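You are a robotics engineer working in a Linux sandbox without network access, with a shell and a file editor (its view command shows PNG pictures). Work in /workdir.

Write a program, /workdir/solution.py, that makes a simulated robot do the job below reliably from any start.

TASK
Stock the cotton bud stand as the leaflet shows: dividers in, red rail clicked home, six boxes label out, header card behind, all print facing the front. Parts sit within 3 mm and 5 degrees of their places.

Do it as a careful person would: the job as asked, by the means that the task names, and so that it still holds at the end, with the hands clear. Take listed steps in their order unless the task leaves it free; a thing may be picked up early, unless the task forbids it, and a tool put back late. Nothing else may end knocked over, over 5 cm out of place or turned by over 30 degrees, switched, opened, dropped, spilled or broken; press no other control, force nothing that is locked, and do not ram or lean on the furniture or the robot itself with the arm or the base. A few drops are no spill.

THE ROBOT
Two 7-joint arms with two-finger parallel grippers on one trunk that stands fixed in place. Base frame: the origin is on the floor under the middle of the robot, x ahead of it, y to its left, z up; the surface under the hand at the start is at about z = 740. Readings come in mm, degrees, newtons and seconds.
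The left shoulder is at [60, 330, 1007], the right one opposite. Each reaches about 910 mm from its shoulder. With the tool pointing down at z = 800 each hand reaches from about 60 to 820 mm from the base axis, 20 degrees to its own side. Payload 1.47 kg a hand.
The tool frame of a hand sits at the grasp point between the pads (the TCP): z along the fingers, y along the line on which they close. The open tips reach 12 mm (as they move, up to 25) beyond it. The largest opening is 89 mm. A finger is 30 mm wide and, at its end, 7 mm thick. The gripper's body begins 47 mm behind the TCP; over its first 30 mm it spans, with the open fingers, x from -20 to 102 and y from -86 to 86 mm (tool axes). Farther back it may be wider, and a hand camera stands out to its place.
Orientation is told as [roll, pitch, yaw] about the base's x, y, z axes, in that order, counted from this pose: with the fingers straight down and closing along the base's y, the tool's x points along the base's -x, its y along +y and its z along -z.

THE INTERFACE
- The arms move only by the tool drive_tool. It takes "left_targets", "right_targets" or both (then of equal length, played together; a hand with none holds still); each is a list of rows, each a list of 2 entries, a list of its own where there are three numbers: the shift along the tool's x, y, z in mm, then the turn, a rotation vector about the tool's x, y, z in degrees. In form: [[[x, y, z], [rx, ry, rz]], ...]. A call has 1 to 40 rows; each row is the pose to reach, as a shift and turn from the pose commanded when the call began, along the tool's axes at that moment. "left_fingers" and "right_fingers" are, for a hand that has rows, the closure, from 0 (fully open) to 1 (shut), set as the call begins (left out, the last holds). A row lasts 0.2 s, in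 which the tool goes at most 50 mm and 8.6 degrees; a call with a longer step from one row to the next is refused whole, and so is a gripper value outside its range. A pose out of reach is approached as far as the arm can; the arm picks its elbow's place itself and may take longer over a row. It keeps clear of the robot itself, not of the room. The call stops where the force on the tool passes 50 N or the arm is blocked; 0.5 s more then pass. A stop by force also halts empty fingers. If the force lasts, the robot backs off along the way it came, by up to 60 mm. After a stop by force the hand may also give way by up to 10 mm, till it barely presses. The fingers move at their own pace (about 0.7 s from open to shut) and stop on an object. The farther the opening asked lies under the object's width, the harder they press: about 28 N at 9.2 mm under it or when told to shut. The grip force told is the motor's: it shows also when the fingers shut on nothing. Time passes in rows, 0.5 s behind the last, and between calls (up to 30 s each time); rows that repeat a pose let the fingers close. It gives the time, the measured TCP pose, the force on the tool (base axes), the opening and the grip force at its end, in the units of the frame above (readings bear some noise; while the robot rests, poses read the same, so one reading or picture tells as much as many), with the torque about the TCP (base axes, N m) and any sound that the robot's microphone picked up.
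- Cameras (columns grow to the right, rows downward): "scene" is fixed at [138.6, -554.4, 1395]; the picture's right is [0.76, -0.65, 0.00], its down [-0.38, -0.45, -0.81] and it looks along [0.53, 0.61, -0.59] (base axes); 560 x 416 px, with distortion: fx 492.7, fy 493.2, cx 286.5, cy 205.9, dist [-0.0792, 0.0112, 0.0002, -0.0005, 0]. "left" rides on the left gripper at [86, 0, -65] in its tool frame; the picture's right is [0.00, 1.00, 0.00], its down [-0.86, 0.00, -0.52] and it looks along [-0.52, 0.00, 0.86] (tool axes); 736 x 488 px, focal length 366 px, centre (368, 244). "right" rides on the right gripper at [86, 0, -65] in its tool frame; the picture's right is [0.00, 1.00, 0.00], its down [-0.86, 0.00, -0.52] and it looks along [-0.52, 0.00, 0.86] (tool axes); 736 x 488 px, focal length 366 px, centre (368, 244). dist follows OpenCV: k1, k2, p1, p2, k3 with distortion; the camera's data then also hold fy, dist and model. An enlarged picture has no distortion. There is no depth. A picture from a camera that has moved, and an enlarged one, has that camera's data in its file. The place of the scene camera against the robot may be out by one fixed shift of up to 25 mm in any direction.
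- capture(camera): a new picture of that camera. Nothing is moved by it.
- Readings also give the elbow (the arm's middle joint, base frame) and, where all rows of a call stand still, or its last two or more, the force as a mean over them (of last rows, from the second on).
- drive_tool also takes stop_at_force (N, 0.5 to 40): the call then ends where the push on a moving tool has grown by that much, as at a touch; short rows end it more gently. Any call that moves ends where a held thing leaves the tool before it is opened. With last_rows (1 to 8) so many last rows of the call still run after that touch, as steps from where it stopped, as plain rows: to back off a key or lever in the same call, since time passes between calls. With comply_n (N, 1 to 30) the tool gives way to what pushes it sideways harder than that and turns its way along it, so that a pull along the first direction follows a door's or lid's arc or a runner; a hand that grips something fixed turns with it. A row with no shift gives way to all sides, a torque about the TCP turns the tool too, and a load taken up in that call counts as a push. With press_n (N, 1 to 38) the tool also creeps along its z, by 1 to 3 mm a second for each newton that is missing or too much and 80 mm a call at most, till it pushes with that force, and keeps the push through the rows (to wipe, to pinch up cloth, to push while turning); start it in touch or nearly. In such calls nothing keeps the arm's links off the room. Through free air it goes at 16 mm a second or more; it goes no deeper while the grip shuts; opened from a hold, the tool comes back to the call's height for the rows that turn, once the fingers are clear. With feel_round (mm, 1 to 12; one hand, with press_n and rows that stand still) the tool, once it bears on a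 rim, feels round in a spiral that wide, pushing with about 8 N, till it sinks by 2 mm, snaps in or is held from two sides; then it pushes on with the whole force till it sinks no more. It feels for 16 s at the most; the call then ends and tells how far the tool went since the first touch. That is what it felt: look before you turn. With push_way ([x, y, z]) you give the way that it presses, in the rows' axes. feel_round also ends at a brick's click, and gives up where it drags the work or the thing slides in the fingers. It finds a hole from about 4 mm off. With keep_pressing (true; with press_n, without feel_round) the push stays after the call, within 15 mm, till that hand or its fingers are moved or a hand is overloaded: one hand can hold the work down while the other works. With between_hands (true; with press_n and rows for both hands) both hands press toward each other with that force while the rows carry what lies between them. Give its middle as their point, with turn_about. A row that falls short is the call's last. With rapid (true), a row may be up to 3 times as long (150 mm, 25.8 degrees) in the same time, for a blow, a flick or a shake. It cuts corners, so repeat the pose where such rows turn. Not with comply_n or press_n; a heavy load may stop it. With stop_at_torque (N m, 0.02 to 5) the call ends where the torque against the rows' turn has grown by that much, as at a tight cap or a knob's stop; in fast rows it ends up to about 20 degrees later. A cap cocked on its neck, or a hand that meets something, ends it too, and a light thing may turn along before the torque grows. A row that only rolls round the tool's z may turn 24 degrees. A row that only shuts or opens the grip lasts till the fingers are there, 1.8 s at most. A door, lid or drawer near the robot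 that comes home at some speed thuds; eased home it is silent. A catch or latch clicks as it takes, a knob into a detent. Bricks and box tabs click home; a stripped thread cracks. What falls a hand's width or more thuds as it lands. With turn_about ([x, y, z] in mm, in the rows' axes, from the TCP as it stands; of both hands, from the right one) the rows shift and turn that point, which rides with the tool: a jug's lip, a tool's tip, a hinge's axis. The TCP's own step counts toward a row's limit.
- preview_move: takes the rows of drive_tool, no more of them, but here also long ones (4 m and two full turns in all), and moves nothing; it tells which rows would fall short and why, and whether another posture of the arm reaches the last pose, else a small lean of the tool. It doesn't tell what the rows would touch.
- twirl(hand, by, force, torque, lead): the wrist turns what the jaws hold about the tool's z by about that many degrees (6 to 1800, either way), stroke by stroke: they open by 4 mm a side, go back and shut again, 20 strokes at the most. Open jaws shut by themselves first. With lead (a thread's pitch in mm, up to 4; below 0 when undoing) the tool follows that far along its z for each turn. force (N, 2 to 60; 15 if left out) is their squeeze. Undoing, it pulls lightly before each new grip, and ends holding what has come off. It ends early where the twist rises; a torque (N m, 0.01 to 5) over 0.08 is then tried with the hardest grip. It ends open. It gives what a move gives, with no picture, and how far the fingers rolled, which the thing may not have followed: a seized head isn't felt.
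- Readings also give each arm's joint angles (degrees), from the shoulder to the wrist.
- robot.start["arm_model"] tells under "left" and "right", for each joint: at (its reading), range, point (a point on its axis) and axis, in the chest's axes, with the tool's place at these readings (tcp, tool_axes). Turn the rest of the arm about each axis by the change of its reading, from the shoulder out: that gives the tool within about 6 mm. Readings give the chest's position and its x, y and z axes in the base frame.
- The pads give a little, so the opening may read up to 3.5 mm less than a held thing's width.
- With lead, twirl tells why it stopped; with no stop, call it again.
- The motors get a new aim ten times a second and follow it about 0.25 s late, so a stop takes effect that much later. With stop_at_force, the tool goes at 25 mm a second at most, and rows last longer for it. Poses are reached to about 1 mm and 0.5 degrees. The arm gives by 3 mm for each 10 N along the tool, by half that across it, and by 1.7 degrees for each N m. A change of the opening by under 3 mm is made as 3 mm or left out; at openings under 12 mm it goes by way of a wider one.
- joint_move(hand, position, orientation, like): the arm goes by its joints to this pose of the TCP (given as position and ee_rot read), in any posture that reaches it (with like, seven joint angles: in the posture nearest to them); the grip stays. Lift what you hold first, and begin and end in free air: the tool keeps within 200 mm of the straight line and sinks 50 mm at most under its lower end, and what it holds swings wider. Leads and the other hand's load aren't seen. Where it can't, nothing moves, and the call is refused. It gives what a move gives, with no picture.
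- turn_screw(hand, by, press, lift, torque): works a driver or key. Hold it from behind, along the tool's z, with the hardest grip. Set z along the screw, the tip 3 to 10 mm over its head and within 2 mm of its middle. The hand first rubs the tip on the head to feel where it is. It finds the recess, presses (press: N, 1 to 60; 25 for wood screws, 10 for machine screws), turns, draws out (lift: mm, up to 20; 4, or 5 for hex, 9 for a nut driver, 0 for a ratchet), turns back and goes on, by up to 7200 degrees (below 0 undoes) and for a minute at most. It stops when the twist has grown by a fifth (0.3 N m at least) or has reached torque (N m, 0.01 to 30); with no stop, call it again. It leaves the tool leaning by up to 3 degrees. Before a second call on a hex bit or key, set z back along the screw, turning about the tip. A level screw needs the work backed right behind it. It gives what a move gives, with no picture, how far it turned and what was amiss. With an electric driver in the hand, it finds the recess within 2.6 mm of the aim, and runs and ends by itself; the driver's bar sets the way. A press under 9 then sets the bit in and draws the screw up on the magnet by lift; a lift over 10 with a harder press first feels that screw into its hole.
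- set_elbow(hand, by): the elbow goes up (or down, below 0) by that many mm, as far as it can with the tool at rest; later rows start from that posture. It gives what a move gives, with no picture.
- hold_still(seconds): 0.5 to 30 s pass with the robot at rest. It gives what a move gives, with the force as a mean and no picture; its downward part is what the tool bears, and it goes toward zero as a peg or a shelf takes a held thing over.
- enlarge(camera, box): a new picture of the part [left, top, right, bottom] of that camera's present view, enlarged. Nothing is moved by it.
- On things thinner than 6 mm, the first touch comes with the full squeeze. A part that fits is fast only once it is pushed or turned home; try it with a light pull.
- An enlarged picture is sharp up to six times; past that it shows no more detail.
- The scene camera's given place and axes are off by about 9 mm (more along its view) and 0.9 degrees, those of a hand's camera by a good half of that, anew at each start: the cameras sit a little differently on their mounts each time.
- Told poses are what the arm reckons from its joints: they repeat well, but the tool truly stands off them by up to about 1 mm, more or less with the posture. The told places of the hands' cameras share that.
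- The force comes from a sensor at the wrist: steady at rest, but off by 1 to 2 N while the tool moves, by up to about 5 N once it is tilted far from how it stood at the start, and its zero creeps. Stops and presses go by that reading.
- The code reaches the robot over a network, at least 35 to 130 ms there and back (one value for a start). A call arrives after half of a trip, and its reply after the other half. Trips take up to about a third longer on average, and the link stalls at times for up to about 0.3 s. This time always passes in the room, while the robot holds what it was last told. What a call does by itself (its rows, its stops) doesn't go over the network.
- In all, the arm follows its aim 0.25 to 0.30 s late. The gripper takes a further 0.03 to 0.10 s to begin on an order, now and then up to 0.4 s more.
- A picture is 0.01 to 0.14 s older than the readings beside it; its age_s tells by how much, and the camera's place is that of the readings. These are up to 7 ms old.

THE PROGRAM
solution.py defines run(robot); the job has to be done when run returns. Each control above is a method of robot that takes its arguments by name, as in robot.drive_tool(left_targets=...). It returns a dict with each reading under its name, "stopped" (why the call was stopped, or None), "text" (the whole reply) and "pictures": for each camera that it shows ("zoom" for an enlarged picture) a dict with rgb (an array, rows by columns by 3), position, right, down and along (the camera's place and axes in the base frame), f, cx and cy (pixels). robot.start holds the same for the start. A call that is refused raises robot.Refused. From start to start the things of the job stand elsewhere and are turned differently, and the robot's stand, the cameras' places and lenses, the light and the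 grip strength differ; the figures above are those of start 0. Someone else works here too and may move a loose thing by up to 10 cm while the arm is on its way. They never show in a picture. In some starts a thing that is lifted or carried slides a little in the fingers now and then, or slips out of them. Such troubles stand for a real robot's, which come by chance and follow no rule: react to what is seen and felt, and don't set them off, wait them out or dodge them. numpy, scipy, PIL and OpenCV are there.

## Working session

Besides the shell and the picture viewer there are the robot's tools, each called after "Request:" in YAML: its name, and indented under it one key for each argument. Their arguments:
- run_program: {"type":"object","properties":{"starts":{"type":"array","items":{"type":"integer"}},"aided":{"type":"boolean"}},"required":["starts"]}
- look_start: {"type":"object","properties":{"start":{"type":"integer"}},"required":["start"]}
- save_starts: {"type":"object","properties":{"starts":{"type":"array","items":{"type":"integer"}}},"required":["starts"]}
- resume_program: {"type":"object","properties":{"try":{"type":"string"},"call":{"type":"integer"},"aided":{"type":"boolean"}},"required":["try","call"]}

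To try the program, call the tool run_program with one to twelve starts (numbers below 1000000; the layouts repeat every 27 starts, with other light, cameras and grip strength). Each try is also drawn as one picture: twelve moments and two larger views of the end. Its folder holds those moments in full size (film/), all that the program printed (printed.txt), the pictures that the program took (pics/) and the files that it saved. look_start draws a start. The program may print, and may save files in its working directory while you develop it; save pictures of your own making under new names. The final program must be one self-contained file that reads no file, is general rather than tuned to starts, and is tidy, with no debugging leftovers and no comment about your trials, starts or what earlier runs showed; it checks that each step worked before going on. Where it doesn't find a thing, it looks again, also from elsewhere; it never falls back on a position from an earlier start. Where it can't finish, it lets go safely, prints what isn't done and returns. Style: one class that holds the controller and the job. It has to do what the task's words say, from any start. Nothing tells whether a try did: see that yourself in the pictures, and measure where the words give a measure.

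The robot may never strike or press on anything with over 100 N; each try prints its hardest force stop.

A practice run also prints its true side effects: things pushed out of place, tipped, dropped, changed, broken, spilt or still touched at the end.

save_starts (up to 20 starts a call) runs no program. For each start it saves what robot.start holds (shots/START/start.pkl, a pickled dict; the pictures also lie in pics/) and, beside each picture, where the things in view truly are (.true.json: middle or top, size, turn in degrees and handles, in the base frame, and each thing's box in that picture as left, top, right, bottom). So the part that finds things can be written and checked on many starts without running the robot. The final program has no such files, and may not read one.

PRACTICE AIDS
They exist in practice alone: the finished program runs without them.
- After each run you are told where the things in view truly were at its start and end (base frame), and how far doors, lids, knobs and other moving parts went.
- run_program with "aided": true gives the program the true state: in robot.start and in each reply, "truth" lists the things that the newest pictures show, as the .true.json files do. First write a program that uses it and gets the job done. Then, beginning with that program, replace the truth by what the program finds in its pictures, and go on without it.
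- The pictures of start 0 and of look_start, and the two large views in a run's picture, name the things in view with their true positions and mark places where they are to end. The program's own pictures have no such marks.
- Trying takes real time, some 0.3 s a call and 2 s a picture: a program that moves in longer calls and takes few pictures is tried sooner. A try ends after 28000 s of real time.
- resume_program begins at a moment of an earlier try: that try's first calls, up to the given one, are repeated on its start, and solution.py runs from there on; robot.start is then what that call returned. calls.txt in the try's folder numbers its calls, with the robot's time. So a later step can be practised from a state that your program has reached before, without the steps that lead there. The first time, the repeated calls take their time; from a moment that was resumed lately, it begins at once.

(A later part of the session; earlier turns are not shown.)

```bash
cd /workdir && cat src/b_motion.py
```

```text
class Stocker:
    """Drives both arms, keeps a model of the table, and does the job."""

    def __init__(self, robot):
        self.robot = robot
        self.state = robot.start
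        chest = frame(*np.array(self.state['chest axes']), self.state['chest position'])
        self.arms, self.mount = {}, {}
        for hand in HANDS:
            model, picture = self.state['arm_model'][hand], self.state['pictures'][hand]
            self.arms[hand] = Record(
                at=np.radians(model['at']), limits=np.radians(model['range']) + np.radians([7, -7]),
                points=carry(chest, model['point']), axes=unit(model['axis'] @ chest[:3, :3].T),
                tool=chest @ frame(*np.array(model['tool_axes']), model['tcp']))
            camera = frame(picture['right'], picture['down'], picture['along'], picture['position'])
            self.mount[hand] = inv(self.tool(hand)) @ from_step(to_step(camera))
        self.aimed = {hand: self.tool(hand) for hand in HANDS}
        self.white = {}
        self.calibrated = []
        self.things = {}
        self.fences = [block((280, 1200), (-1200, 1200), (TABLE, TABLE + 210)),
                       block((800, 1200), (-1200, 1200), (TABLE, TABLE + 280))]
        self.held = None

    # ---- The robot ----

    def tool(self, hand):
        turned = Rotation.from_euler('xyz', self.state[hand + '_ee_rot'], degrees=True).as_matrix()
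        return frame(*(turned @ TOOL_DOWN).T, self.state[hand + '_position'])

    def joints(self, hand):
        return np.radians(self.state[hand + '_joint angles'])

    def opening(self, hand):
        return int(np.clip(round(self.state[hand + '_grip_width']), 0, 88))

    def force(self, hand):
        return np.array(self.state[hand + '_wrist_force'])

    def call(self, control, goals=None, **arguments):
        """Uses a control, notes what each hand was last told, and notices when the held part is gone."""
        self.state = getattr(self.robot, control)(**arguments)
        for hand, goal in (goals or {}).items():
            self.aimed[hand] = self.tool(hand) if self.state['stopped'] else goal
        if self.held:
            name, width = self.held.name, self.state[self.held.hand + '_grip_width']
            if ('left the tool' in (self.state['stopped'] or '')
                    or width < SHAPES[self.things[name].kind].thickness * 0.6):
                self.held = None
                self.things[name].lost = True
                raise RuntimeError(f'the {name} slipped out of the fingers')
            self.things[name].pose = self.tool(self.held.hand) @ self.held.grip

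    def settle(self, seconds=0.5):
        self.call('hold_still', seconds=seconds)

    def drive(self, hand, goal, pace=25.0, touch=None, opening=None, **more):
        """Goes straight to a pose, at pace mm a row; tells whether it got there unstopped."""
        if touch:
            more['stop_at_force'] = touch
        if opening is not None:
            more[hand + '_fingers'] = float(np.clip(1 - opening / FULL_OPENING, 0, 1))
        way = between(self.aimed[hand], goal, pace, min(pace / 2, 7.0))
        for first in range(0, len(way), 40):
            poses = way[first:first + 40]
            rows = [to_step(inv(self.aimed[hand]) @ pose).reshape(2, 3).tolist() for pose in poses]
            self.call('drive_tool', {hand: poses[-1]}, **{hand + '_targets': rows}, **more)
            if self.state['stopped']:
                return False
        return True

    def move(self, hand, goal, pace=25.0, touch=None, opening=None):
        """Goes straight to a pose through free air."""
        arrived = self.drive(hand, goal, pace, touch, opening)
        mm, degrees = gap(self.tool(hand), goal)
        if not arrived or mm > 5 or degrees > 2.5:
            raise RuntimeError(f'the {hand} hand did not get through: {self.state["stopped"]}')

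    def trim(self, hand, goal, point):
        """Makes up for what the arm has missed of a pose, as it shows at a point of the tool frame."""
        for _ in range(4):
            miss = carry(goal, point) - carry(self.tool(hand), point)
            if np.linalg.norm(miss[:2]) < 0.12:
                break
            self.drive(hand, shift(*miss[:2]) @ self.aimed[hand])

    def fingers(self, hand, opening):
        self.call('drive_tool', **{hand + '_targets': [[[0, 0, 0], [0, 0, 0]]] * 3,
                                   hand + '_fingers': float(np.clip(1 - opening / FULL_OPENING, 0, 1))})

    # ---- Kinematics ----

    def forward(self, hand, joints):
        """The tool's pose, and a point on and the direction of each joint's axis."""
        arm, pose, points, axes = self.arms[hand], np.eye(4), [], []
        for point, axis, angle in zip(arm.points, arm.axes, np.degrees(joints - arm.at)):
            points.append(carry(pose, point))
            axes.append(pose[:3, :3] @ axis)
            pose = pose @ turn(axis, angle, point)
        return pose @ arm.tool, np.array(points), np.array(axes)

    def solve(self, hand, goal, joints, ease=0):
        """Joint angles for a pose, or None; the first ease steps also raise the elbow."""
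        for step in range(ease + 20):
            tool, points, axes = self.forward(hand, joints)
            twist = cv2.Rodrigues(goal[:3, :3] @ tool[:3, :3].T)[0].ravel()
            error = np.r_[(goal[:3, 3] - tool[:3, 3]) / 300, twist]
            if step >= ease and np.linalg.norm(error) < 5e-4:
                return joints
            jacobian = np.vstack([np.cross(axes, tool[:3, 3] - points).T / 300, axes.T])
            pull = -joints * Z[[0, 0, 2, 0, 0, 0, 0]] * (step < ease)
            change = pull + jacobian.T @ np.linalg.solve(
                jacobian @ jacobian.T + 2e-4 * np.eye(6), error - jacobian @ pull)
            change *= min(1, 0.5 / (np.abs(change).max() + 1e-9))
            joints = np.clip(joints + change, *self.arms[hand].limits.T)
        return None

    def postures(self, hand, goal):
        """Joint angles that reach a pose with the elbow up and the wrist not flipped over."""
        arm = self.arms[hand]
        wrist = carry(goal, (0, 0, -247)) - arm.points[0]
        for forearm, extra in product(np.radians([0, 70, -70]), (0, 2 * np.pi)):
            seed = np.array([np.arctan2(wrist[1], wrist[0]) * arm.axes[0, 2], 0.2, 0, 1.6, forearm, 1.0, 0])
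            spin = inv(self.forward(hand, seed)[0]) @ goal
            seed[6] = np.arctan2(spin[0, 1] - spin[1, 0], spin[0, 0] + spin[1, 1])
            if extra and abs(seed[6]) < 2.2:
                continue
            seed[6] -= extra * np.sign(seed[6])
            joints = self.solve(hand, goal, seed, ease=10)
            if joints is not None and abs(joints[2]) < 0.7 and abs(joints[4]) < 2.0 and abs(joints[6]) < 2.8:
                yield joints

    def stretch(self, hand, tools):
        """The least distance from shoulder to wrist that these poses ask for."""
        tools = np.asarray(tools)
        flange = tools[..., :3, 3] - 247 * tools[..., :3, 2] - self.arms[hand].points[0]
        along = (flange * tools[..., :3, 2]).sum(-1)
        return np.hypot(along, np.sqrt(np.abs((flange ** 2).sum(-1) - along ** 2)) - 76)

    # ---- Room to move ----

    def solids(self, names):
        return [SHAPES[self.things[name].kind].solids @ inv(self.things[name].pose) for name in names]

    def obstacles(self, hand, *but, arm=True):
        """All that a hand must keep clear of, but for the named things and what it holds."""
        but += (self.held.name,) if self.held and self.held.hand == hand else ()
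        placed = [(SHAPES[thing.kind], thing.pose) for name, thing in self.things.items() if name not in but]
        placed.append((bulk([block((290, 1500), (-1500, 1500), (0, TABLE))] + self.fences, 1e4), np.eye(4)))
        if arm:
            other = OTHER[hand]
            joints = self.forward(other, self.joints(other))[1]
            along = unit(joints[4] - joints[3])
            across = unit(np.cross(along, X + Y / 3 + Z / 7))
            placed += [(FOREARM, frame(along, across, np.cross(along, across), joints[3])),
                       (gripper(self.opening(other)), self.tool(other))]
        return joined(placed)

    def arm_clear(self, hand, joints, around):
        points = self.forward(hand, joints)[1]
        return distance(np.linspace(points[3], points[4], 8), around.solids).min() > 62

    def follow(self, hand, joints, tools, around):
        """The joint angles at the end of straight moves through these poses, or None."""
        for a, b in zip(tools, tools[1:]):
            for pose in between(a, b, 70, 12):
                joints = self.solve(hand, pose, joints)
                if joints is None or not self.arm_clear(hand, joints, around):
                    return None
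        return joints

    def posture_for(self, hand, tools, around):
        """Joint angles at the first pose from which the arm gets through the others, or None."""
        for joints in self.postures(hand, tools[0]):
            if self.arm_clear(hand, joints, around) and self.follow(hand, joints, tools, around) is not None:
                return joints
        return None

    def outline(self, hand):
        """The bulk of a hand and of what it holds, in the tool frame."""
        placed = [(gripper(self.opening(hand)), np.eye(4))]
        if self.held and self.held.hand == hand:
            placed.append((SHAPES[self.things[self.held.name].kind], self.held.grip))
        return joined(placed)

    def routes(self, hand, goal, posture):
        """Ways to a pose: straight out into free air, across by the joints, and straight in."""
        mover, around = self.outline(hand), self.obstacles(hand)
        ends = (self.tool(hand), self.joints(hand)), (goal, posture)

        @lru_cache(None)
        def gate(end, up, back):
            pose, joints = ends[end]
            toward = unit((self.arms[hand].points[0] - pose[:3, 3]) * (1, 1, 0))
            via = shift(*(up * Z + back * toward)) @ pose
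            if up + back and self.stretch(hand, via) > WRIST_REACH:
                return None
            if clearance(mover, [via], around, 24) < 24:
                return None
            least = min(clearance(mover, [pose], around) - 1.5, 8)
            if clearance(mover, between(pose, via, 10, 5), around) < least:
                return None
            joints = self.follow(hand, joints, [pose, via], around)
            return None if joints is None else (via, joints)

        offsets = list(product((0, 30, 60, 100, 150, 210), (0, 30, 70, 140, 220)))
        for out, into in sorted(product(offsets, offsets), key=lambda pair: np.sum(np.square(pair))):
            if gate(0, *out) and gate(1, *into):
                (start, first), (end, last) = gate(0, *out), gate(1, *into)
                steps = np.linspace(first, last, int(np.abs(last - first).max() / 0.06) + 2)
                for joints in steps[np.argsort(np.arange(len(steps)) % 6, kind='stable')]:
                    tool = self.forward(hand, joints)[0]
                    if clearance(mover, [tool], around, 20) < 20 or not self.arm_clear(hand, joints, around):
                        break
                else:
                    yield start, first, end, last

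    def travel(self, hand, goal, posture):
        """Takes a hand and its load to a pose, by way of its home where there is no direct route."""
        if max(gap(self.tool(hand), goal)) < 2:
            return
        route = next(self.routes(hand, goal, posture), None)
        if route is None:
            self.pass_along(hand, next(self.routes(hand, *self.home(hand)), None))
            route = next(self.routes(hand, goal, posture), None)
        self.pass_along(hand, route)
        if gap(route[2], goal)[0] > 1:
            self.move(hand, goal, pace=15)

    def pass_along(self, hand, route):
        if route is None:
            raise RuntimeError(f'the {hand} hand has no free route')
        start, first, end, last = route
        if gap(self.tool(hand), start)[0] > 1:
            self.move(hand, start, pace=15)
        legs = np.linspace(first, last, int((np.abs(last - first) * (1, 1, 1, 1, 1, 1, 0.4)).max()) + 2)
        for before, joints in zip(legs, legs[1:]):
            pose = end if np.allclose(joints, last) else self.forward(hand, joints)[0]
            angles = Rotation.from_matrix(pose[:3, :3] @ TOOL_DOWN).as_euler('xyz', degrees=True)
            try:
                self.call('joint_move', {hand: pose}, hand=hand, position=pose[:3, 3].tolist(),
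                          orientation=angles.tolist(), like=np.degrees(joints).tolist())
            except self.robot.Refused:
                for step in np.linspace(before, joints, 6)[1:-1]:
                    self.move(hand, self.forward(hand, step)[0])
                self.move(hand, pose)
            if self.state['stopped']:
                raise RuntimeError(f'the {hand} arm was stopped: {self.state["stopped"]}')

    def home(self, hand):
        pose = shift(400, 330 * SIDE[hand], TABLE + 420) @ turn(Z, 180) @ frame(*TOOL_DOWN, 0 * X)
        return pose, next(self.postures(hand, pose))

    def aim(self, hand, target, eye, spin=0):
        """Brings a hand's camera near to eye, looking at target, its wrist spun by about so much."""
        around, mover, options = self.obstacles(hand), self.outline(hand), []
        toward = unit((self.arms[hand].points[0] - target) * (1, 1, 0))
        for nearer, higher, extra in product((0, 50, 100, 160, 230), (0, 50, 110, 180), (0, 20, -20, 45, -45, 80, -80)):
            place = eye + nearer * toward + higher * Z
            along = unit(target - place)
            right = unit(np.cross(along, Z - toward))
            camera = frame(right, np.cross(along, right), along, place) @ turn(Z, spin + extra)
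            options.append((nearer + higher + abs(extra) * 1.5, camera @ turn(X, -5) @ inv(self.mount[hand])))
        for _, pose in sorted(options, key=lambda option: option[0]):
            if self.stretch(hand, pose) < WRIST_REACH - 10 and clearance(mover, [pose], around, 35) >= 35:
                posture = self.posture_for(hand, [pose], around)
                if posture is not None:
                    return self.travel(hand, pose, posture)
        raise RuntimeError(f'the {hand} camera has no place to look from')
```

```bash
cd /workdir && cat src/c_vision.py src/d_finding.py
```

```text
    # ---- Pictures ----

    def picture(self, hand, focus=None):
        """A view from a hand at rest, enlarged around the focus points if there are any."""
        tool = self.tool(hand)
        if focus is None:
            shot = self.robot.capture(camera=hand)['pictures'][hand]
        else:
            lens = self.robot.start['pictures'][hand]
            plain = Record(camera=tool @ self.mount[hand], f=lens['f'], centre=(lens['cx'], lens['cy']))
            pixels, size = self.project(plain, focus)[0], np.array(lens['rgb'].shape[1::-1])
            half = size / 2 * np.clip((np.ptp(pixels, axis=0) / size).max() * 1.1, 0.2, 1)
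            middle = np.clip((pixels.min(0) + pixels.max(0)) / 2, half, size - half)
            box = np.r_[middle - half, middle + half].round().astype(int).tolist()
            shot = self.robot.enlarge(camera=hand, box=box)['pictures']['zoom']
        white = self.white.setdefault(hand, np.median(shot['rgb'].reshape(-1, 3), axis=0) + 1)
        other = OTHER[hand]
        hands = [gripper(self.opening(hand)).solids[:9] @ inv(tool),
                 gripper(self.opening(other)).solids @ inv(self.tool(other))]
        return Record(hand=hand, tool=tool, camera=tool @ self.mount[hand], f=shot['f'],
                      centre=np.array([shot['cx'], shot['cy']]) - 0.5,
                      image=(shot['rgb'] / white).astype(np.float32),
                      hands=np.vstack(hands) - (0, 0, 0, 2.0), maps={})

    def look(self, hand, target, eye, spin=0):
        self.aim(hand, np.asarray(target, float), np.asarray(eye, float), spin)
        self.settle()
        return self.picture(hand)

    @staticmethod
    def project(view, points):
        """The pixels of points, and their depths."""
        seen = (points - view.camera[:3, 3]) @ view.camera[:3, :3]
        depth = np.maximum(seen[..., 2], 1)
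        return seen[..., :2] / depth[..., None] * view.f + view.centre, depth

    @staticmethod
    def framed(view, pixels, border=4):
        return ((pixels > border) & (pixels < np.array(view.image.shape[1::-1]) - border - 1)).all(-1)

    def sight(self, thing, view, solids, stride=1):
        """The edge points of a thing that no solid hides, and how each should look in the view."""
        model, eye = SHAPES[thing.kind], view.camera[:3, 3]
        chosen = np.arange(0, len(model.points), stride)
        rays = carry(inv(thing.pose), eye) - model.points[chosen]
        sides = model.sides[chosen]
        crease = ((sides * rays[:, None]).sum(2) > 0).all(1)
        fall = (sides[:, 0, 2] - sides[:, 1, 2]).round(1)
        outward = np.where(crease[:, None], (sides[:, 1] - sides[:, 0]) * np.sign(fall)[:, None],
                           model.outward[chosen])
        colour = np.where(crease[:, None], ANY if thing.kind == 'card' else GREY, model.colour[chosen])
        points = carry(thing.pose, model.points[chosen])
        pixels, depth = self.project(view, points)
        along = self.project(view, points + 0.1 * model.along[chosen] @ thing.pose[:3, :3].T)[0] - pixels
        across = self.project(view, points + 0.1 * outward @ thing.pose[:3, :3].T)[0] - pixels
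        normal = unit(along[:, ::-1] * (-1, 1))
        normal *= np.where((normal * across).sum(1) < 0, -1, 1)[:, None]
        keep = (depth > 20) & ~(crease & (fall == 0))
        keep &= np.linalg.norm(along, axis=1) > 0.015 * view.f / depth
        keep[keep] = ~hidden(points[keep], eye, solids)
        return Record(local=model.points[chosen][keep], points=points[keep], pixels=pixels[keep],
                      normal=normal[keep], colour=colour[keep], ridge=model.ridge[chosen][keep])

    def match(self, view, seen, reach):
        """Looks for each edge point within reach pixels across its edge: offsets and strengths."""
        steps = np.arange(-reach - 3, reach + 3.1, 0.5)
        across = seen.pixels[:, None] + seen.normal[:, None] * steps[:, None]
        along = seen.normal[:, None, ::-1] * (-1, 1)
        profile = np.mean([cv2.remap(view.image, (across + k * along).astype(np.float32), None,
                                     cv2.INTER_CUBIC, borderMode=cv2.BORDER_REPLICATE)
                           for k in (-1.5, 0, 1.5)], axis=0)
        slope = -2 * ndimage.gaussian_filter1d(profile, 1.4, axis=1, order=1, mode='nearest')
        bend = -5 * ndimage.gaussian_filter1d(profile, 1.8, axis=1, order=2, mode='nearest')
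        signed = (np.where(seen.ridge[:, None, None], bend, slope) * seen.colour[:, None]).sum(2)
        response = np.where(seen.colour.any(1)[:, None], signed, np.sqrt((slope ** 2).mean(2)))
        response /= 0.3 + 0.7 * profile.mean((1, 2))[:, None]
        before, here, after = response[:, 4:-6], response[:, 5:-5], response[:, 6:-4]
        steps = steps[5:-5]
        peaks = np.where((here >= before) & (here > after) & (here > 0), here, 0)
        best = np.argmax(np.sqrt(peaks) * np.exp(-0.5 * (steps / reach) ** 2), axis=1)
        a, b, c, strength = (v[np.arange(len(best)), best] for v in (before, here, after, peaks))
        offset = steps[best] + np.clip(0.25 * (a - c) / np.minimum(a - 2 * b + c, -1e-6), -0.5, 0.5)
        return offset, strength

    def fit(self, things, views, reaches=(5, 3, 2, 2), loose=None, hints=None):
        """Moves things, and a little the cameras, till the things' edges lie on those in the views.

        Each thing comes with its slack: the spread of six small steps about its pivot. Loose is
        the same for each camera. With hints, one for each view of how the things seem moved in it,
        a step common to all cameras is sought too. Gives the views with their cameras moved. Each
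        thing's score is then the share of its visible edge points that were found.
        """
        loose = [(0.3, 0.06)] * len(views) if loose is None else loose
        spread = np.concatenate([thing.slack for thing in things] + [np.repeat(s, 3) for s in loose]
                                + [np.repeat((8, 1) if hints else (1e-4, 1e-4), 3)])
        steps = np.zeros((len(things) + len(views) + 1, 6))
        origins, cameras = [thing.pose @ shift(*thing.pivot) for thing in things], [v.camera for v in views]
        views = [Record(**vars(view)) for view in views]
        for view, step, hint in zip(views, steps[len(things):], hints or ()):
            step[:] = to_step(inv(hint @ view.camera) @ view.camera)
            view.camera = inv(hint) @ view.camera
        others = self.solids(name for name, known in self.things.items()
                             if not known.lost and all(name != thing.name for thing in things))
        for reach in reaches:
            solids = np.vstack(others + [SHAPES[t.kind].solids @ inv(t.pose) for t in things])
            pairs = []
            for (i, thing), (j, view) in product(enumerate(things), enumerate(views)):
                seen = self.sight(thing, view, np.vstack([solids, view.hands]))
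                inside = self.framed(view, seen.pixels)
                if inside.any():
                    seen = Record(**{key: value[inside] for key, value in vars(seen).items()})
                    offset, strength = self.match(view, seen, reach)
                    pairs.append(Record(i=i, j=j, seen=seen, strength=strength,
                                        goal=seen.pixels + seen.normal * offset[:, None]))
            for _ in range(3):
                normal, right = np.diag(spread ** -2.0), -steps.ravel() / spread ** 2
                for pair in pairs:
                    thing, view = things[pair.i], views[pair.j]
                    point = carry(inv(view.camera) @ thing.pose, pair.seen.local)
                    flat, n = point[:, :2] / point[:, 2:], pair.seen.normal
                    pair.miss = ((pair.goal - view.centre - flat * view.f) * n).sum(1)
                    pair.leeway = np.maximum(0.45 * view.f / point[:, 2], 1)
                    pull = np.column_stack([n, -(flat * n).sum(1)]) * view.f / point[:, 2:]
                    own = pull @ view.camera[:3, :3].T @ thing.pose[:3, :3]
                    rows = np.zeros((len(n), len(steps), 6))
                    rows[:, pair.i] = np.c_[own, np.radians(np.cross(pair.seen.local - thing.pivot, own))]
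                    rows[:, -1] = rows[:, len(things) + pair.j] = -np.c_[pull, np.radians(np.cross(point, pull))]
                    rows = rows.reshape(len(n), -1)
                    weight = np.clip(pair.strength / 0.08 - 0.2, 0, 1) / (1 + (pair.miss * 4 / reach) ** 2)
                    normal += rows.T @ (rows * weight[:, None])
                    right += rows.T @ (pair.miss * weight)
                steps += np.linalg.solve(normal, right).reshape(-1, 6)
                for thing, origin, step in zip(things, origins, steps):
                    thing.pose = origin @ from_step(step) @ shift(*-thing.pivot)
                for view, camera, step in zip(views, cameras, steps[len(things):]):
                    view.common = from_step(steps[-1])
                    view.camera = camera @ view.common @ from_step(step)
        for i, thing in enumerate(things):
            found = [(p.strength > 0.02) & (np.abs(p.miss) < p.leeway) for p in pairs if p.i == i]
            thing.count = sum(map(len, found))
            thing.score = sum(map(np.sum, found)) / (thing.count + 5)
        return views

    @staticmethod
    def edge_maps(view, colour, blur):
        """For twelve directions, how near each pixel lies to an edge of that colour and direction."""
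        key = tuple(colour), blur
        if key not in view.maps:
            smooth = cv2.GaussianBlur(view.image, (0, 0), 0.8)
            light = 0.3 + 0.7 * cv2.blur(smooth.mean(2), (7, 7))
            channel = smooth @ (colour if np.any(colour) else GREY).astype(np.float32)
            du, dv = (cv2.Sobel(channel, -1, *order) / -8 / light for order in ((1, 0), (0, 1)))
            maps = []
            for angle in np.radians(np.arange(12) * 30):
                c, s = float(np.cos(angle)), float(np.sin(angle))
                facing = du * c + dv * s
                strength = (facing if np.any(colour) else np.abs(facing)) - np.abs(du * s - dv * c)
                strength = np.clip(strength / 0.05 - 0.1, 0, 1)
                strength = cv2.dilate(strength, np.ones((2 * (blur // 2) + 1,) * 2, np.uint8))
                strength = cv2.GaussianBlur(strength, (0, 0), blur * 0.5)
                maps.append(strength - 0.7 * cv2.blur(strength, (8 * blur + 9,) * 2))
            view.maps[key] = np.array(maps)
        return view.maps[key]

    def scan(self, things, views, plane, places, angles, step, solids=()):
        """Tries things as one group at many places and angles in a plane.

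        Gives, for the best angles at the best places, a score and the move that brings them there.
        """
        found, middle = [], places.mean(0)
        offsets = (places - middle) @ plane[:3, :2].T
        for angle in angles:
            move = plane @ shift(*middle) @ turn(Z, angle) @ inv(plane)
            moved = [Record(kind=thing.kind, pose=move @ thing.pose) for thing in things]
            blocking = np.vstack([SHAPES[t.kind].solids @ inv(t.pose) for t in moved] + list(solids))
            total, inside, count = np.zeros(len(places)), np.zeros(len(places)), 0
            for thing, view in product(moved, views):
                stride = len(SHAPES[thing.kind].points) // 110 + 1
                seen = self.sight(thing, view, np.vstack([blocking, view.hands]), stride)
                range_to = np.linalg.norm(carry(plane, (*middle, 0)) - view.camera[:3, 3])
                blur = min((1, 2, 3, 5, 8), key=lambda b: abs(b - 0.7 * step * view.f / range_to))
                pixels = self.project(view, seen.points + offsets[:, None])[0]
                framed = self.framed(view, pixels)
                u, v = np.moveaxis((pixels * framed[..., None] + 0.5).astype(int), -1, 0)
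                way = np.round(np.degrees(np.arctan2(*seen.normal.T[::-1])) / 30).astype(int) % 12
                for colour in np.unique(seen.colour, axis=0):
                    own = (seen.colour == colour).all(1)
                    values = self.edge_maps(view, colour, blur)[way[own], v[:, own], u[:, own]]
                    total += (values * framed[:, own]).sum(1)
                inside += framed.sum(1)
                count += len(way)
            scores = total / np.maximum(inside, 0.5 * count + 1)
            best = np.argmax(scores)
            found.append((scores[best], plane @ shift(*places[best]) @ turn(Z, angle) @ inv(plane)))
        scores = np.array([score for score, _ in found])
        peaks = scores == ndimage.maximum_filter1d(scores, 5, mode='nearest')
        return sorted((hit for hit, peak in zip(found, peaks) if peak), key=lambda hit: -hit[0])[:3]

    # ---- Finding things ----

    @staticmethod
    def thing(name, kind, pose, rest=None):
        lean = 2.0 if kind in ('divider', 'card', 'rail') else 0.15
        return Record(name=name, kind=kind, pose=pose, rest=rest, lost=False, placed=False, count=0,
                      score=0.0, pivot=np.zeros(3), slack=np.array([10, 10, 0.5, lean, 0.15, 5]))

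    def warm(self, view, points, within):
        """Which points lie, in the view, within so many mm of something wooden, red or yellow."""
        if 'warm' not in view.maps:
            red, _, blue = cv2.split(cv2.blur(view.image, (3, 3)))
            cool = (red - blue < 0.11 * (red + blue + 0.2)).astype(np.uint8)
            view.maps['warm'] = cv2.distanceTransform(cool, cv2.DIST_L2, 3)
        pixels, depth = self.project(view, points)
        framed = self.framed(view, pixels)
        u, v = (pixels * framed[:, None]).astype(int).T
        return framed & (view.maps['warm'][v, u] < within * view.f / depth)

    def search(self, group, views, area, yaws, mark=None, tries=12):
        """Finds copies of a group of things that stands at the origin, in an area of the table.

        A mark (height, mm) narrows the search to where warm colour shows that near the group's axis.
        """
        hits, plane = [], shift(z=TABLE)
        for x, y in product(*(np.arange(low, high, 100) for low, high in area)):
            places = block(np.arange(x, x + 100, 4.0), np.arange(y, y + 100, 4.0), [TABLE + 40])
            aside = [(np.abs(self.project(v, places.mean(0))[0] / v.centre - 1).max(), i) for i, v in enumerate(views)]
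            seeing = [views[i] for off, i in sorted(aside)[:2] if off < 1.1]
            if mark and seeing:
                places[:, 2] = TABLE + mark[0]
                places = places[np.any([self.warm(view, places, mark[1]) for view in seeing], axis=0)]
            if seeing and len(places):
                raised = [Record(kind=thing.kind, pose=plane @ thing.pose) for thing in group]
                hits += self.scan(raised, seeing, plane, places[:, :2], yaws, 4)
        found = []
        for _, move in sorted(hits, key=lambda hit: -hit[0])[:tries]:
            copy = [self.thing(thing.name, thing.kind, move @ plane @ thing.pose) for thing in group]
            self.fit(copy, views, (6, 4, 3, 2, 2))
            found.append(copy)
        return sorted(found, key=lambda copy: -sum(thing.score for thing in copy))

    def refine(self, group, views, span=9, twist=4):
        """Copies of things that stand together, moved by up to span mm to where the views show them."""
        step = max(1.5, span / 25)
        around = self.solids(name for name, known in self.things.items()
                             if not known.lost and all(name != thing.name for thing in group))
        move = self.scan(group, views, levelled(group[0].pose), grid(span, step),
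                         np.linspace(-twist, twist, 9 if twist < 10 else 25), step, around)[0][1]
        copies = [Record(**vars(thing)) for thing in group]
        for copy in copies:
            copy.pose, copy.slack = move @ copy.pose, np.minimum(copy.slack, (1, 3, 3, 3, 3, 2))
        self.fit(copies, views, (7, 5, 3, 2, 2))
        return self.seat(copies, views)

    def seat(self, group, views):
        """Fits once more the parts of a group that stand in a rest, now with their feet in its slots."""
        rests = {thing.name: thing for thing in group}
        parts = [thing for thing in group if thing.rest in rests]
        for part in parts:
            rest = rests[part.rest].pose
            own = inv(rest) @ part.pose
            slot = np.sign(own[1, 3]) * REST_SLOT * (part.rest == 'card rest')
            twist = np.degrees(np.arctan(own[1, 0] / own[0, 0]))
            top = carry(part.pose, SHAPES[part.kind].corners.max(0) * Z)
            part.pose = upright(rest @ shift(own[0, 3], slot, own[2, 3]) @ turn(Z, -twist) @ frame(*own[:3, :3].T, 0 * X))
            _, aside, high = carry(inv(part.pose), top)
            part.pose = part.pose @ turn(X, -np.degrees(np.arctan2(aside, high)))
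            part.slack = part.slack * (1, 0, 1, 1, 1, 0) + (0, 0.2, 0, 0, 0, 0.1)
        if parts:
            self.fit(group, views, (3, 2, 2))
            for part in parts:
                part.slack = part.slack * (1, 0, 1, 1, 1, 0) + (0, 10, 0, 0, 0, 5)
        return group

    def calibrate(self, hand, views):
        """Corrects where a camera sits on its hand, from views of the stand; tells if that worked."""
        stand = self.thing('stand', 'stand', levelled(self.things['stand'].pose))
        stand.slack[2] = 0.3
        hints = [self.scan([stand], [view], stand.pose, grid(28, 2), np.arange(-4, 4.1), 2)[0][1]
                 for view in views]
        correction = self.fit([stand], views, (7, 5, 3, 2, 2), hints=hints)[0].common
        if stand.score < 0.8:
            return False
        self.things['stand'] = stand
        self.mount[hand] = self.mount[hand] @ correction
        return True

    def overview(self, round_):
        """Views of the whole table from both hands, from other places in each round."""
        views = []
        for hand, (ahead, aside, back) in product(HANDS, ((650, 190, (150, -60)), (640, 450, (80, 50)))):
            target = np.array([ahead, aside * SIDE[hand], TABLE])
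            eye = target + (-back[0] - 70 * (round_ % 3), (60 * (round_ % 2) - back[1]) * SIDE[hand], 500)
            views.append(self.look(hand, target, eye))
        return views

    def find_stand(self, views):
        found = self.search([self.thing('stand', 'stand', np.eye(4))], views, ((500, 860), (-200, 300)),
                            np.arange(-125, -54, 2.5), tries=4)
        if not found or found[0][0].score < 0.66:
            raise RuntimeError('the stand is not to be seen')
        self.move_stand(found[0][0].pose)

    def move_stand(self, pose):
        """Notes a new pose of the stand, and of all that is in it."""
        stand = self.things.setdefault('stand', self.thing('stand', 'stand', pose))
        for thing in self.things.values():
            if thing.placed:
                thing.pose = pose @ inv(stand.pose) @ thing.pose
        stand.pose = pose

    def calibrate_hands(self):
        middle = carry(self.things['stand'].pose, (0, 0, 40))
        for hand in HANDS:
            places = (-110, (-110, 60, 260)), (-35, (-40, -20, 290)), (35, (-160, 120, 230)), (110, (-80, 20, 270))
            if hand not in self.calibrated:
                views = [self.look(hand, middle, middle + np.multiply(eye, (1, SIDE[hand], 1)), spin)
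                         for spin, eye in places]
                if not self.calibrate(hand, views):
                    raise RuntimeError(f'the {hand} camera does not show the stand well')
                self.calibrated.append(hand)
                self.watch(hand)

    def watch(self, hand):
        """Puts a hand beside the stand, out of the other one's way, with the stand in its view."""
        middle = carry(self.things['stand'].pose, (0, 0, 50))
        self.aim(hand, middle, middle + (-230, 330 * SIDE[hand], 310), 180)
        if self.opening(hand) < 80:
            self.fingers(hand, FULL_OPENING)

    def find_parts(self, views):
        """Finds the leaflet, the rests and the parts that are not yet in the stand."""
        def new(kind, pose=np.eye(4), name=None):
            return self.thing(name or kind, kind, pose)

        area = (360, 960), (-560, 740)
        self.things = {name: thing for name, thing in self.things.items() if thing.placed or name == 'stand'}
        x, y = self.things['stand'].pose[:2, 3]
        self.things['leaflet'] = self.search([new('leaflet')], views, ((x + 150, x + 350), (y - 50, y + 150)),
                                             np.arange(-110, -69, 4), tries=3)[0][0]
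        count = sum(thing.kind == 'box' for thing in self.things.values())
        for box, in self.search([new('box', shift(-20))], views, area, np.arange(0, 360, 12), (76, 4), 30):
            others = [thing for thing in self.things.values() if thing.kind in ('box', 'stand')]
            if box.score > 0.8 and count < 6 and distance(carry(box.pose, 40 * Z), np.vstack(
                    self.solids(thing.name for thing in others))) > 15:
                count += 1
                box.name = f'box {count}'
                self.things[box.name] = box
        for kind, name, pose, yaws, mark in (
                ('rail', 'rail', shift(z=5), np.arange(-180, 0, 2), (20, 8)),
                ('card', 'card', shift(0, REST_SLOT, 6), np.arange(0, 360, 4), (30, 35)),
                ('divider', 'right divider', shift(z=6), np.arange(0, 360, 5), (30, 15))):
            rest, part = self.search([new(kind + ' rest'), new(kind, pose, name)], views, area, yaws, mark)[0]
            part.rest = rest.name
            self.seat([rest, part], views)
            self.things.update({rest.name: rest, part.name: part})
        copies = [self.refine([new('divider', self.things['card rest'].pose @ shift(0, -REST_SLOT, 6) @ turn(Z, yaw),
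                                   'left divider')], views, 3, 1)[0] for yaw in (0, 180)]
        part = self.things['left divider'] = max(copies, key=lambda copy: copy.score)
        part.rest = 'card rest'
        left, right = self.things['card rest'].pose[1, 3] + 140, self.things['divider rest'].pose[1, 3] - 75
        self.fences = [block((280, 1200), (left, 1200), (TABLE, TABLE + 140)),
                       block((280, 1200), (-1200, right), (TABLE, TABLE + 110))]

    def take_stock(self, round_=0):
        views = self.overview(round_)
        self.find_stand(views)
        self.calibrate_hands()
        for view in views:
            view.camera = view.tool @ self.mount[view.hand]
        self.find_parts(views)
```

```bash
cd /workdir && cat src/e_planning.py src/f_job.py dev/rec.py dev/try1.py dev/off.py
```

```text
    # ---- Planning a grasp for both ends of a trip ----

    @staticmethod
    def slots():
        """The places in the stand, in the leaflet's order, each with the ways that lead into it.

        A way lists the part's poses in the stand's frame, from above the place to where it is let go.
        """
        slots = []
        for x in (LANE / 2, -LANE / 2):
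            place = shift(x, -1.6, DIVIDER_SEAT) @ turn(Z, 90)
            steps = (-3.5, HIGH_FLOOR + 12), (-3.5, LOW_FLOOR - 3), (0, LOW_FLOOR - 3), (0, DIVIDER_SEAT)
            poses = [shift(0, y, z - DIVIDER_SEAT) @ place for y, z in steps]
            slots.append(Record(kind='divider', place=place, ways=[Record(poses=poses, lean=0)]))
        place = shift(0, GROOVE_Y, RAIL_SEAT)
        steps = (-6, LOW_FLOOR + 21), (-6, LOW_FLOOR + 2.5), (0, LOW_FLOOR + 2.5), (0, RAIL_SEAT)
        poses = [shift(0, y, z - RAIL_SEAT) @ place for y, z in steps]
        slots.append(Record(kind='rail', place=place, ways=[Record(poses=poses, lean=0)]))
        for front, back, floor, wall, over in ((1.15, 48.6, HIGH_FLOOR, RIB, DIVIDER_SEAT + 113),
                                               (GROOVE_Y + 3, -20.05, LOW_FLOOR, RAIL_SEAT + 32 - LOW_FLOOR, 103)):
            for x in (0, -LANE - 0.1, LANE + 0.1):
                ways = []
                for lean in (0, 3, 6, 8, 10, 13, 16, 20, 24):
                    slope = np.tan(np.radians(lean))
                    drop = max(0, wall - 2.8 / (slope + 1e-9))
                    foot = max((front + back - 43 + (wall - drop) * slope) / 2 - 0.3 * (lean > 0), front)
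                    pose = shift(x, foot, floor + drop) @ turn(X, lean) @ shift(y=21.5)
                    ways.append(Record(poses=[shift(z=over - floor - drop) @ pose, pose], lean=lean + drop / 2))
                slots.append(Record(kind='box', place=shift(x, (front + back) / 2, floor), ways=ways))
        place = shift(0, CARD_Y, CARD_SEAT)
        poses = [shift(z=HIGH_FLOOR + 10 - CARD_SEAT) @ place, place]
        slots.append(Record(kind='card', place=place, ways=[Record(poses=poses, lean=0)]))
        return slots

    @staticmethod
    def approaches(thing):
        """How the fingers may meet a part: a far box may be tipped toward the robot as they shut."""
        found = []
        for lean in (0, 5, -5, 10, -10, 15, -15, 20, -20, 25, -25) if thing.kind == 'box' else (0,):
            pose = upright(thing.pose) @ shift(y=32 * np.sin(np.radians(lean))) @ turn(X, lean, -21.5 * np.sign(lean) * Y)
            found.append(Record(poses=[pose, shift(z=LIFT[thing.kind]) @ pose], lean=abs(lean)))
        return found

    def effort(self, hand, way, tools):
        """What a way costs with each of these grasps; infinite where the arm is too short."""
        stretch = np.max([self.stretch(hand, pose @ tools) for pose in way.poses], axis=0)
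        return np.where(stretch < WRIST_REACH, way.lean / 7 + np.maximum(stretch - 620, 0) / 25, np.inf)

    def plan_take(self, hand, thing, grasp, around, budget=np.inf, room=3.0):
        """The cheapest free way to close the fingers on a part with this grasp, or None."""
        own = joined([(SHAPES[thing.kind], thing.pose)])
        spares = (20, 14, 10) if thing.kind != 'box' else (22, 32, 45, 14, 10)
        for way in self.approaches(thing):
            cost = float(self.effort(hand, way, grasp.tool))
            tool, lifted = (pose @ grasp.tool for pose in way.poses)
            if cost >= budget or clearance(gripper(int(SHAPES[thing.kind].thickness) + 10), [tool], around) < room:
                continue
            for spare in spares:
                opening = int(SHAPES[thing.kind].thickness) + spare
                mover = gripper(opening)
                before = tool @ shift(z=-grasp.depth - 22)
                entry = between(before, tool, 10, 5)[::-1]
                if (clearance(mover, entry[:1], own) >= 4 and clearance(mover, entry[:1], around) >= room
                        and clearance(mover, entry + [before, lifted], around) >= room):
                    return Record(tools=[before, tool, lifted], opening=opening, cost=cost + (spare < 20) * 0.4)
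        return None

    def plan_put(self, hand, kind, grasp, ways, around, budget=np.inf, room=3.0):
        """The cheapest free way to bring a part so held to its place, or None."""
        width = int(SHAPES[kind].thickness)
        for way in ways:
            cost = float(self.effort(hand, way, grasp.tool))
            tools = [pose @ grasp.tool for pose in way.poses]
            if cost >= budget or clearance(gripper(width), tools[::-1], around) < room + 0.5:
                continue
            away = tools[-1] @ shift(z=-grasp.depth - 14)
            wanted = 14 + int(150 * abs(way.poses[-1][2, 1])) * (kind == 'box')
            for spare in (wanted, 22, 14, 10, 7) if kind == 'box' else (14, 10):
                opening = min(width + min(spare, wanted), 88)
                if clearance(gripper(opening), between(away, tools[-1], 12, 5), around) >= room - 0.5:
                    return Record(way=way, tools=tools + [away], opening=opening, cost=cost + (spare < 10) * 0.3)
        return None

    def plan(self, hand, name, ways, budget=np.inf):
        """The cheapest grasp with which a hand can take a part and bring it along one of the ways."""
        thing, best = self.things[name], None
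        options, around = grasps(thing.kind), self.obstacles(hand, name, arm=False)
        tools = np.array([grasp.tool for grasp in options])
        taking, putting = (np.min([self.effort(hand, way, tools) for way in each], axis=0)
                           for each in (self.approaches(thing), ways))
        least = np.array([grasp.cost for grasp in options]) + taking + putting
        failures = 0
        for i in np.argsort(least):
            if least[i] >= budget or failures > 40:
                break
            grasp = options[i]
            put = self.plan_put(hand, thing.kind, grasp, ways, around, budget - grasp.cost - taking[i])
            take = put and self.plan_take(hand, thing, grasp, around, budget - grasp.cost - put.cost)
            if take:
                take.posture, put.posture = (self.posture_for(hand, each.tools, around) for each in (take, put))
                if take.posture is None or put.posture is None:
                    failures += 1
                    continue
                spin = abs(take.posture[6]) + abs(put.posture[6]) + abs(take.posture[6] - put.posture[6])
                cost = grasp.cost + take.cost + put.cost + spin / 30
                if cost < budget:
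                    best = Record(hand=hand, name=name, grasp=grasp, take=take, put=put, cost=cost)
                    budget = cost - 0.1
        return best

    def in_place(self, ways, pose):
        return [Record(poses=[pose @ step for step in way.poses], lean=way.lean) for way in ways]

    # ---- Taking and putting ----

    def group(self, thing):
        """A part with its rest and with what else stands in that."""
        return [thing] + [other for other in self.things.values() if other is not thing and thing.rest
                          and not other.placed and thing.rest in (other.name, other.rest)]

    def grab(self, plan):
        """Goes to a part, makes sure of where it is, and closes the fingers on it."""
        hand, thing = plan.hand, self.things[plan.name]
        self.fingers(hand, plan.take.opening)
        self.travel(hand, plan.take.tools[0], plan.take.posture)
        self.settle()
        copies = self.refine(self.group(thing), [self.picture(hand)])
        self.note('close look', *copies)
        if copies[0].score < 0.6:
            raise RuntimeError(f'the {thing.name} is not where it was')
        for copy in copies:
            if copy.score > 0.6:
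                self.things[copy.name].pose = copy.pose
        take = self.plan_take(hand, thing, plan.grasp, self.obstacles(hand, thing.name), room=1.5)
        if take is None:
            raise RuntimeError(f'the way to the {thing.name} is not free')
        self.move(hand, take.tools[0], pace=8, opening=take.opening)
        self.move(hand, take.tools[1], pace=4, touch=4)
        thickness = SHAPES[thing.kind].thickness
        self.fingers(hand, thickness - 4 if thing.kind == 'box' else 0)
        if not -4 < self.state[hand + '_grip_width'] - thickness < 2 or self.opening(hand) < 2:
            self.fingers(hand, take.opening)
            self.move(hand, take.tools[0], pace=8)
            raise RuntimeError(f'the fingers did not close on the {thing.name}')
        self.held = Record(hand=hand, name=thing.name, grip=inv(plan.grasp.tool), depth=plan.grasp.depth)
        thing.placed = False
        return take

    def let_go(self, opening):
        hand, depth = self.held.hand, self.held.depth
        self.held = None
        self.fingers(hand, opening)
        self.move(hand, self.aimed[hand] @ shift(z=-depth - 14), pace=5)

    def slide_card(self):
        """Uncovers the divider beside the card: the card goes along its slot and up onto the slot's end."""
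        card = self.things['card']

        def poses():
            rest = self.things['card rest'].pose
            slot = rest @ shift(y=carry(inv(rest), card.pose[:3, 3])[1]) @ turn(Z, 180 * (rest[0, 0] < 0))
            start = inv(slot) @ upright(card.pose)
            own = turn(Z, 180 * (start[0, 0] < 0))
            tilted = turn(Y, -np.degrees(np.arctan2(24, 93))) @ shift(100) @ own
            return [slot @ step for step in (shift(z=8) @ start, shift(start[0, 3] - 96, 0, 14) @ tilted,
                                             shift(10, 0, 14) @ tilted, shift(10, 0, 6.8) @ tilted)]

        plan = self.plan('left', 'card', [Record(poses=poses(), lean=0)])
        if plan is None:
            raise RuntimeError('the card is out of reach')
        self.note('plan card', plan.cost, plan.grasp.depth, to_step(plan.grasp.tool))
        self.grab(plan)
        for pose, pace in zip(poses(), (3, 3, 6, 2)):
            self.move('left', pose @ plan.grasp.tool, pace)
        self.let_go(18)
        self.settle()
        card.slack[[2, 4]] = 2
        for copy in self.refine(self.group(card), [self.picture('left')], 4, 2):
            self.note('slid', copy)
            self.things[copy.name].pose = copy.pose

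    def measure(self, place):
        """Finds the stand and the held part anew, both as the hand that holds it reckons."""
        hand, part = self.held.hand, self.things[self.held.name]
        self.settle()
        own = self.picture(hand)
        stand = self.thing('stand', 'stand', levelled(self.things['stand'].pose))
        stand, = self.refine([stand], [own], 5, 2)
        self.note('stand', stand)
        if stand.score < 0.6:
            raise RuntimeError('the stand is not where it was')
        self.move_stand(stand.pose)
        corners = SHAPES[part.kind].corners
        focus = np.vstack([carry(part.pose, corners), carry(stand.pose @ place, corners * (1.3, 1, 0))])
        side = self.picture(OTHER[hand], focus)
        fixed = Record(**dict(vars(stand), slack=np.full(6, 1e-3)))
        side, = self.fit([fixed], [side], (10, 7, 5, 3, 2), [(2, 0.3)])
        self.note('side', fixed)
        held = Record(**vars(part))
        held.pivot, held.slack = inv(self.held.grip)[:3, 3], np.array([5, 0.3, 5, 0.2, 4, 0.2])
        plane = held.pose @ shift(*held.pivot) @ turn(X, 90)
        around = self.solids(name for name in self.things if name != part.name)
        held.pose = self.scan([held], [own, side], plane, grid(12, 1), np.arange(-12, 12.1), 1, around)[0][1] @ held.pose
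        stand.slack = np.array([1, 1, 0.5, 0.15, 0.15, 0.5])
        self.fit([stand, held], [own, side], (5, 3, 2, 2), [(1e-3, 1e-3), (1, 0.15)])
        self.note('measured', stand, held, to_step(inv(part.pose) @ held.pose))
        if held.score < 0.5:
            raise RuntimeError(f'the {part.name} is not to be seen in the hand')
        self.move_stand(stand.pose)
        part.pose, self.held.grip = held.pose, inv(self.tool(hand)) @ held.pose

    def insert(self, slot):
        """Brings the held part over its place, and feels it in."""
        hand, part = self.held.hand, self.things[self.held.name]
        for offset in (0, 0, 0.4, -0.4, 0.8, -0.8):
            grasp = Record(tool=inv(self.held.grip), depth=self.held.depth)
            around = self.obstacles(hand, part.name, arm=False)
            put = self.plan_put(hand, part.kind, grasp, self.in_place(slot.ways, self.things['stand'].pose), around, room=1)
            posture = put and self.posture_for(hand, put.tools, around)
            if posture is None:
                raise RuntimeError(f'the {part.name} cannot be brought to its place as it is held')
            if gap(self.tool(hand), put.tools[0])[0] > 25:
                self.travel(hand, put.tools[0], posture)
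            before = self.things['stand'].pose
            self.measure(slot.place)
            tools = [self.things['stand'].pose @ inv(before) @ pose @ shift(y=offset) @ inv(self.held.grip)
                     for pose in put.way.poses]
            self.move(hand, tools[0], pace=4)
            mouth = shift(z=-8) @ tools[0]
            if self.drive(hand, mouth, pace=2, touch=4):
                self.trim(hand, mouth, self.held.grip[:3, 3])
                bias = self.aimed[hand] @ inv(mouth)
                tools[-1] = shift(z=-3) @ tools[-1]
                all(self.drive(hand, bias @ tool, pace=1.2, touch=4) for tool in tools[1:])
            left = to_step(inv(self.things['stand'].pose @ slot.place) @ part.pose)
            self.note('stopped', left, self.force(hand))
            if left[2] < 9:
                break
            self.move(hand, shift(z=tools[0][2, 3] - self.tool(hand)[2, 3]) @ self.tool(hand), pace=5)
        else:
            raise RuntimeError(f'the {part.name} does not go in')
        if part.kind == 'rail':
            for force in (10, 10, 10, 10):
                self.drive(hand, shift(z=-8) @ self.tool(hand), pace=0.5, touch=force)
                self.note('press', to_step(inv(self.things['stand'].pose @ slot.place) @ part.pose), self.force(hand), self.state['text'][-200:])
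        self.let_go(put.opening)
        part.placed, part.pose = True, self.things['stand'].pose @ slot.place

    def choose(self, slot):
        """The cheapest plan to fill a slot."""
        ways, best = self.in_place(slot.ways, self.things['stand'].pose), None
        for thing, hand in product(self.things.values(), HANDS):
            if thing.kind == slot.kind and not thing.placed:
                best = self.plan(hand, thing.name, ways, best.cost if best else 12) or best
        return best

    def fill(self, slot):
        plan = self.choose(slot)
        if plan is None and slot.kind == 'divider':
            self.watch('right')
            self.slide_card()
            plan = self.choose(slot)
        if plan is None:
            raise RuntimeError(f'no {slot.kind} can be reached')
        self.note('plan', plan.name, plan.hand, plan.cost, plan.grasp.depth, to_step(plan.grasp.tool))
        self.watch(OTHER[plan.hand])
        take = self.grab(plan)
        self.move(plan.hand, take.tools[2], pace=5)
        self.things[plan.name].rest = None
        self.insert(slot)

    def note(self, *things):
        pass
import pickle, time, traceback
np.set_printoptions(precision=2, suppress=True, linewidth=200)
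class Rec:
    """records every call and reply for offline replay"""
    def __init__(s, robot):
        s.robot = robot; s.Refused = robot.Refused; s.start = robot.start; s.n = 0; s.truth = robot.start.get('truth')
        s.f = open('calls.pkl', 'wb'); pickle.dump(robot.start, s.f); s.log = open('log.txt', 'w')
    def __getattr__(s, name):
        def call(**kw):
            s.n += 1
            try:
                r = getattr(s.robot, name)(**kw)
            except s.Refused as e:
                pickle.dump((name, kw, str(e)), s.f); s.f.flush(); s.say('REFUSED', name, e); raise
            pickle.dump((name, kw, r), s.f); s.f.flush()
            if r.get('truth'): s.truth = r['truth']
            h = kw.get('hand') or kw.get('camera') or ('left' if 'left_targets' in kw else 'right' if 'right_targets' in kw else None)
            if name in ('capture', 'enlarge') or not h: s.say(' ', name, h or '')
            else:
                extra = [l for l in r['text'].split('\n') if 'sound' in l.lower() or 'click' in l.lower() or 'thud' in l.lower() or 'short' in l.lower()]
                s.say(' ', name, h, 't', r['time_s'], r[h + '_position'], r[h + '_ee_rot'], 'q', [round(a) for a in r[h + '_joint angles']], 'F', r[h + '_wrist_force'], 'w', r[h + '_grip_width'], r[h + '_grip_force'], (r['stopped'] or '')[:70], extra or '')
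            return r
        return call
    def say(s, *a):
        print(s.n, *a, file=s.log, flush=True)
def desc(t):
    if isinstance(t, Record) and hasattr(t, 'pose'):
        p = t.pose; e = Rotation.from_matrix(p[:3, :3]).as_euler('xyz', degrees=True)
        return f'[{t.name} {p[:3,3].round(1)} {e.round(1)} s={t.score:.2f} n={t.count}]'
    return round(t, 2) if isinstance(t, float) else t
def snap(s, r, **more):
    pickle.dump(dict({k: v for k, v in vars(s).items() if k not in ('robot', 'note', 'state')}, start0=r.start, **more), open(f'snap{r.n}.pkl', 'wb'))
RESUME = None
def run(robot):
    r = Rec(robot); first = 0
    if RESUME:
        d = pickle.load(open(RESUME, 'rb')); r.start = d.pop('start0'); first = d.pop('i'); r.n = int(RESUME.split('snap')[1][:-4])
        s = Stocker(r); vars(s).update(d); s.state = robot.start
        s.settle(); r.n -= 0; s.aimed = {h: s.tool(h) for h in HANDS}
    else: s = Stocker(r)
    s.note = lambda *a: r.say('#', *map(desc, a))
    try:
        if not RESUME:
            s.take_stock()
            for t in s.things.values(): s.note(t)
        for i, slot in list(enumerate(s.slots()))[first:]:
            snap(s, r, i=i)
            s.fill(slot)
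    except Exception: print(traceback.format_exc()[-500:]); snap(s, r, i=i)
    print('cpu', time.process_time(), 'calls', r.n)
import sys,time,pickle;sys.path.insert(0,'.')
from core import *
np.set_printoptions(precision=2,suppress=True,linewidth=200)
def calls(d):
    f=open(d+'/calls.pkl','rb');out=[]
    while True:
        try: out.append(pickle.load(f))
        except EOFError: return out
def alltruth(C):
    T={}
    for c in [C[0]]+[c[2] for c in C[1:]]:
        for t in (c.get('truth') if isinstance(c,dict) else None) or []: T[t['name'],tuple(t['centre'])]=t
    return list(T.values())
def load(d):
    C=calls(d);s=Stocker(Record(start=C[0],Refused=ValueError));V,s.white,_=pickle.load(open(d+'/views.pkl','rb'))
    V=[Record(**dict(v,image=(v['image']/s.white[v['hand']]).astype('f4'))) for v in V]
    return s,V,alltruth(C)
def desc(t):
    p=t.pose;e=Rotation.from_matrix(p[:3,:3]).as_euler('xyz',degrees=True)
    return f'{t.name} {p[:3,3].round(1)} {e.round(1)} s={t.score:.2f} n={t.count}'
def draw(s,view,things,scale=1):
    im=np.clip(view.image*s.white[view.hand],0,255).astype('u1')[:,:,::-1].copy();im=cv2.resize(im,None,fx=scale,fy=scale,interpolation=cv2.INTER_CUBIC)
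    sol=np.vstack([SHAPES[t.kind].solids@inv(t.pose) for t in things]+[view.hands])
    for t in things:
        seen=s.sight(t,view,sol);k=s.framed(view,seen.pixels)
        if not k.any(): continue
        seen=Record(**{a:b[k] for a,b in vars(seen).items()});o,w=s.match(view,seen,2)
        for p,g in zip(seen.pixels,(np.abs(o)<1)&(w>.02)): cv2.circle(im,tuple(((p+.5)*scale-.5).round().astype(int).tolist()),1 if scale>1 else 0,(0,255,0) if g else (0,0,255),-1)
    return im
def restore(d,snapfile,base=None):
    """a Stocker as in a snapshot, and the calls by their number"""
    C=calls('runs/'+d);D=pickle.load(open('runs/'+snapfile,'rb'));s=Stocker(Record(start=D.pop('start0'),Refused=ValueError));vars(s).update(D)
    first=int(open(f'runs/{d}/log.txt').readline().split()[0])
    L=[l for l in open(f'runs/{d}/log.txt') if l.split()[0].isdigit() and l.split()[1]!='#']
    return s,{int(l.split()[0]):c for l,c in zip(L,C[1:])}
def view_at(s,K,n):
    name,kw,r=K[n];m=n
    while K[m][0] in('capture','enlarge'): m-=1
    s.state=K[m][2];start=s.robot.start
    s.robot=Record(start=start,capture=lambda **k:r,enlarge=lambda **k:r,Refused=ValueError)
    return s.picture(kw['camera'],None if name=='capture' else np.eye(3))
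```

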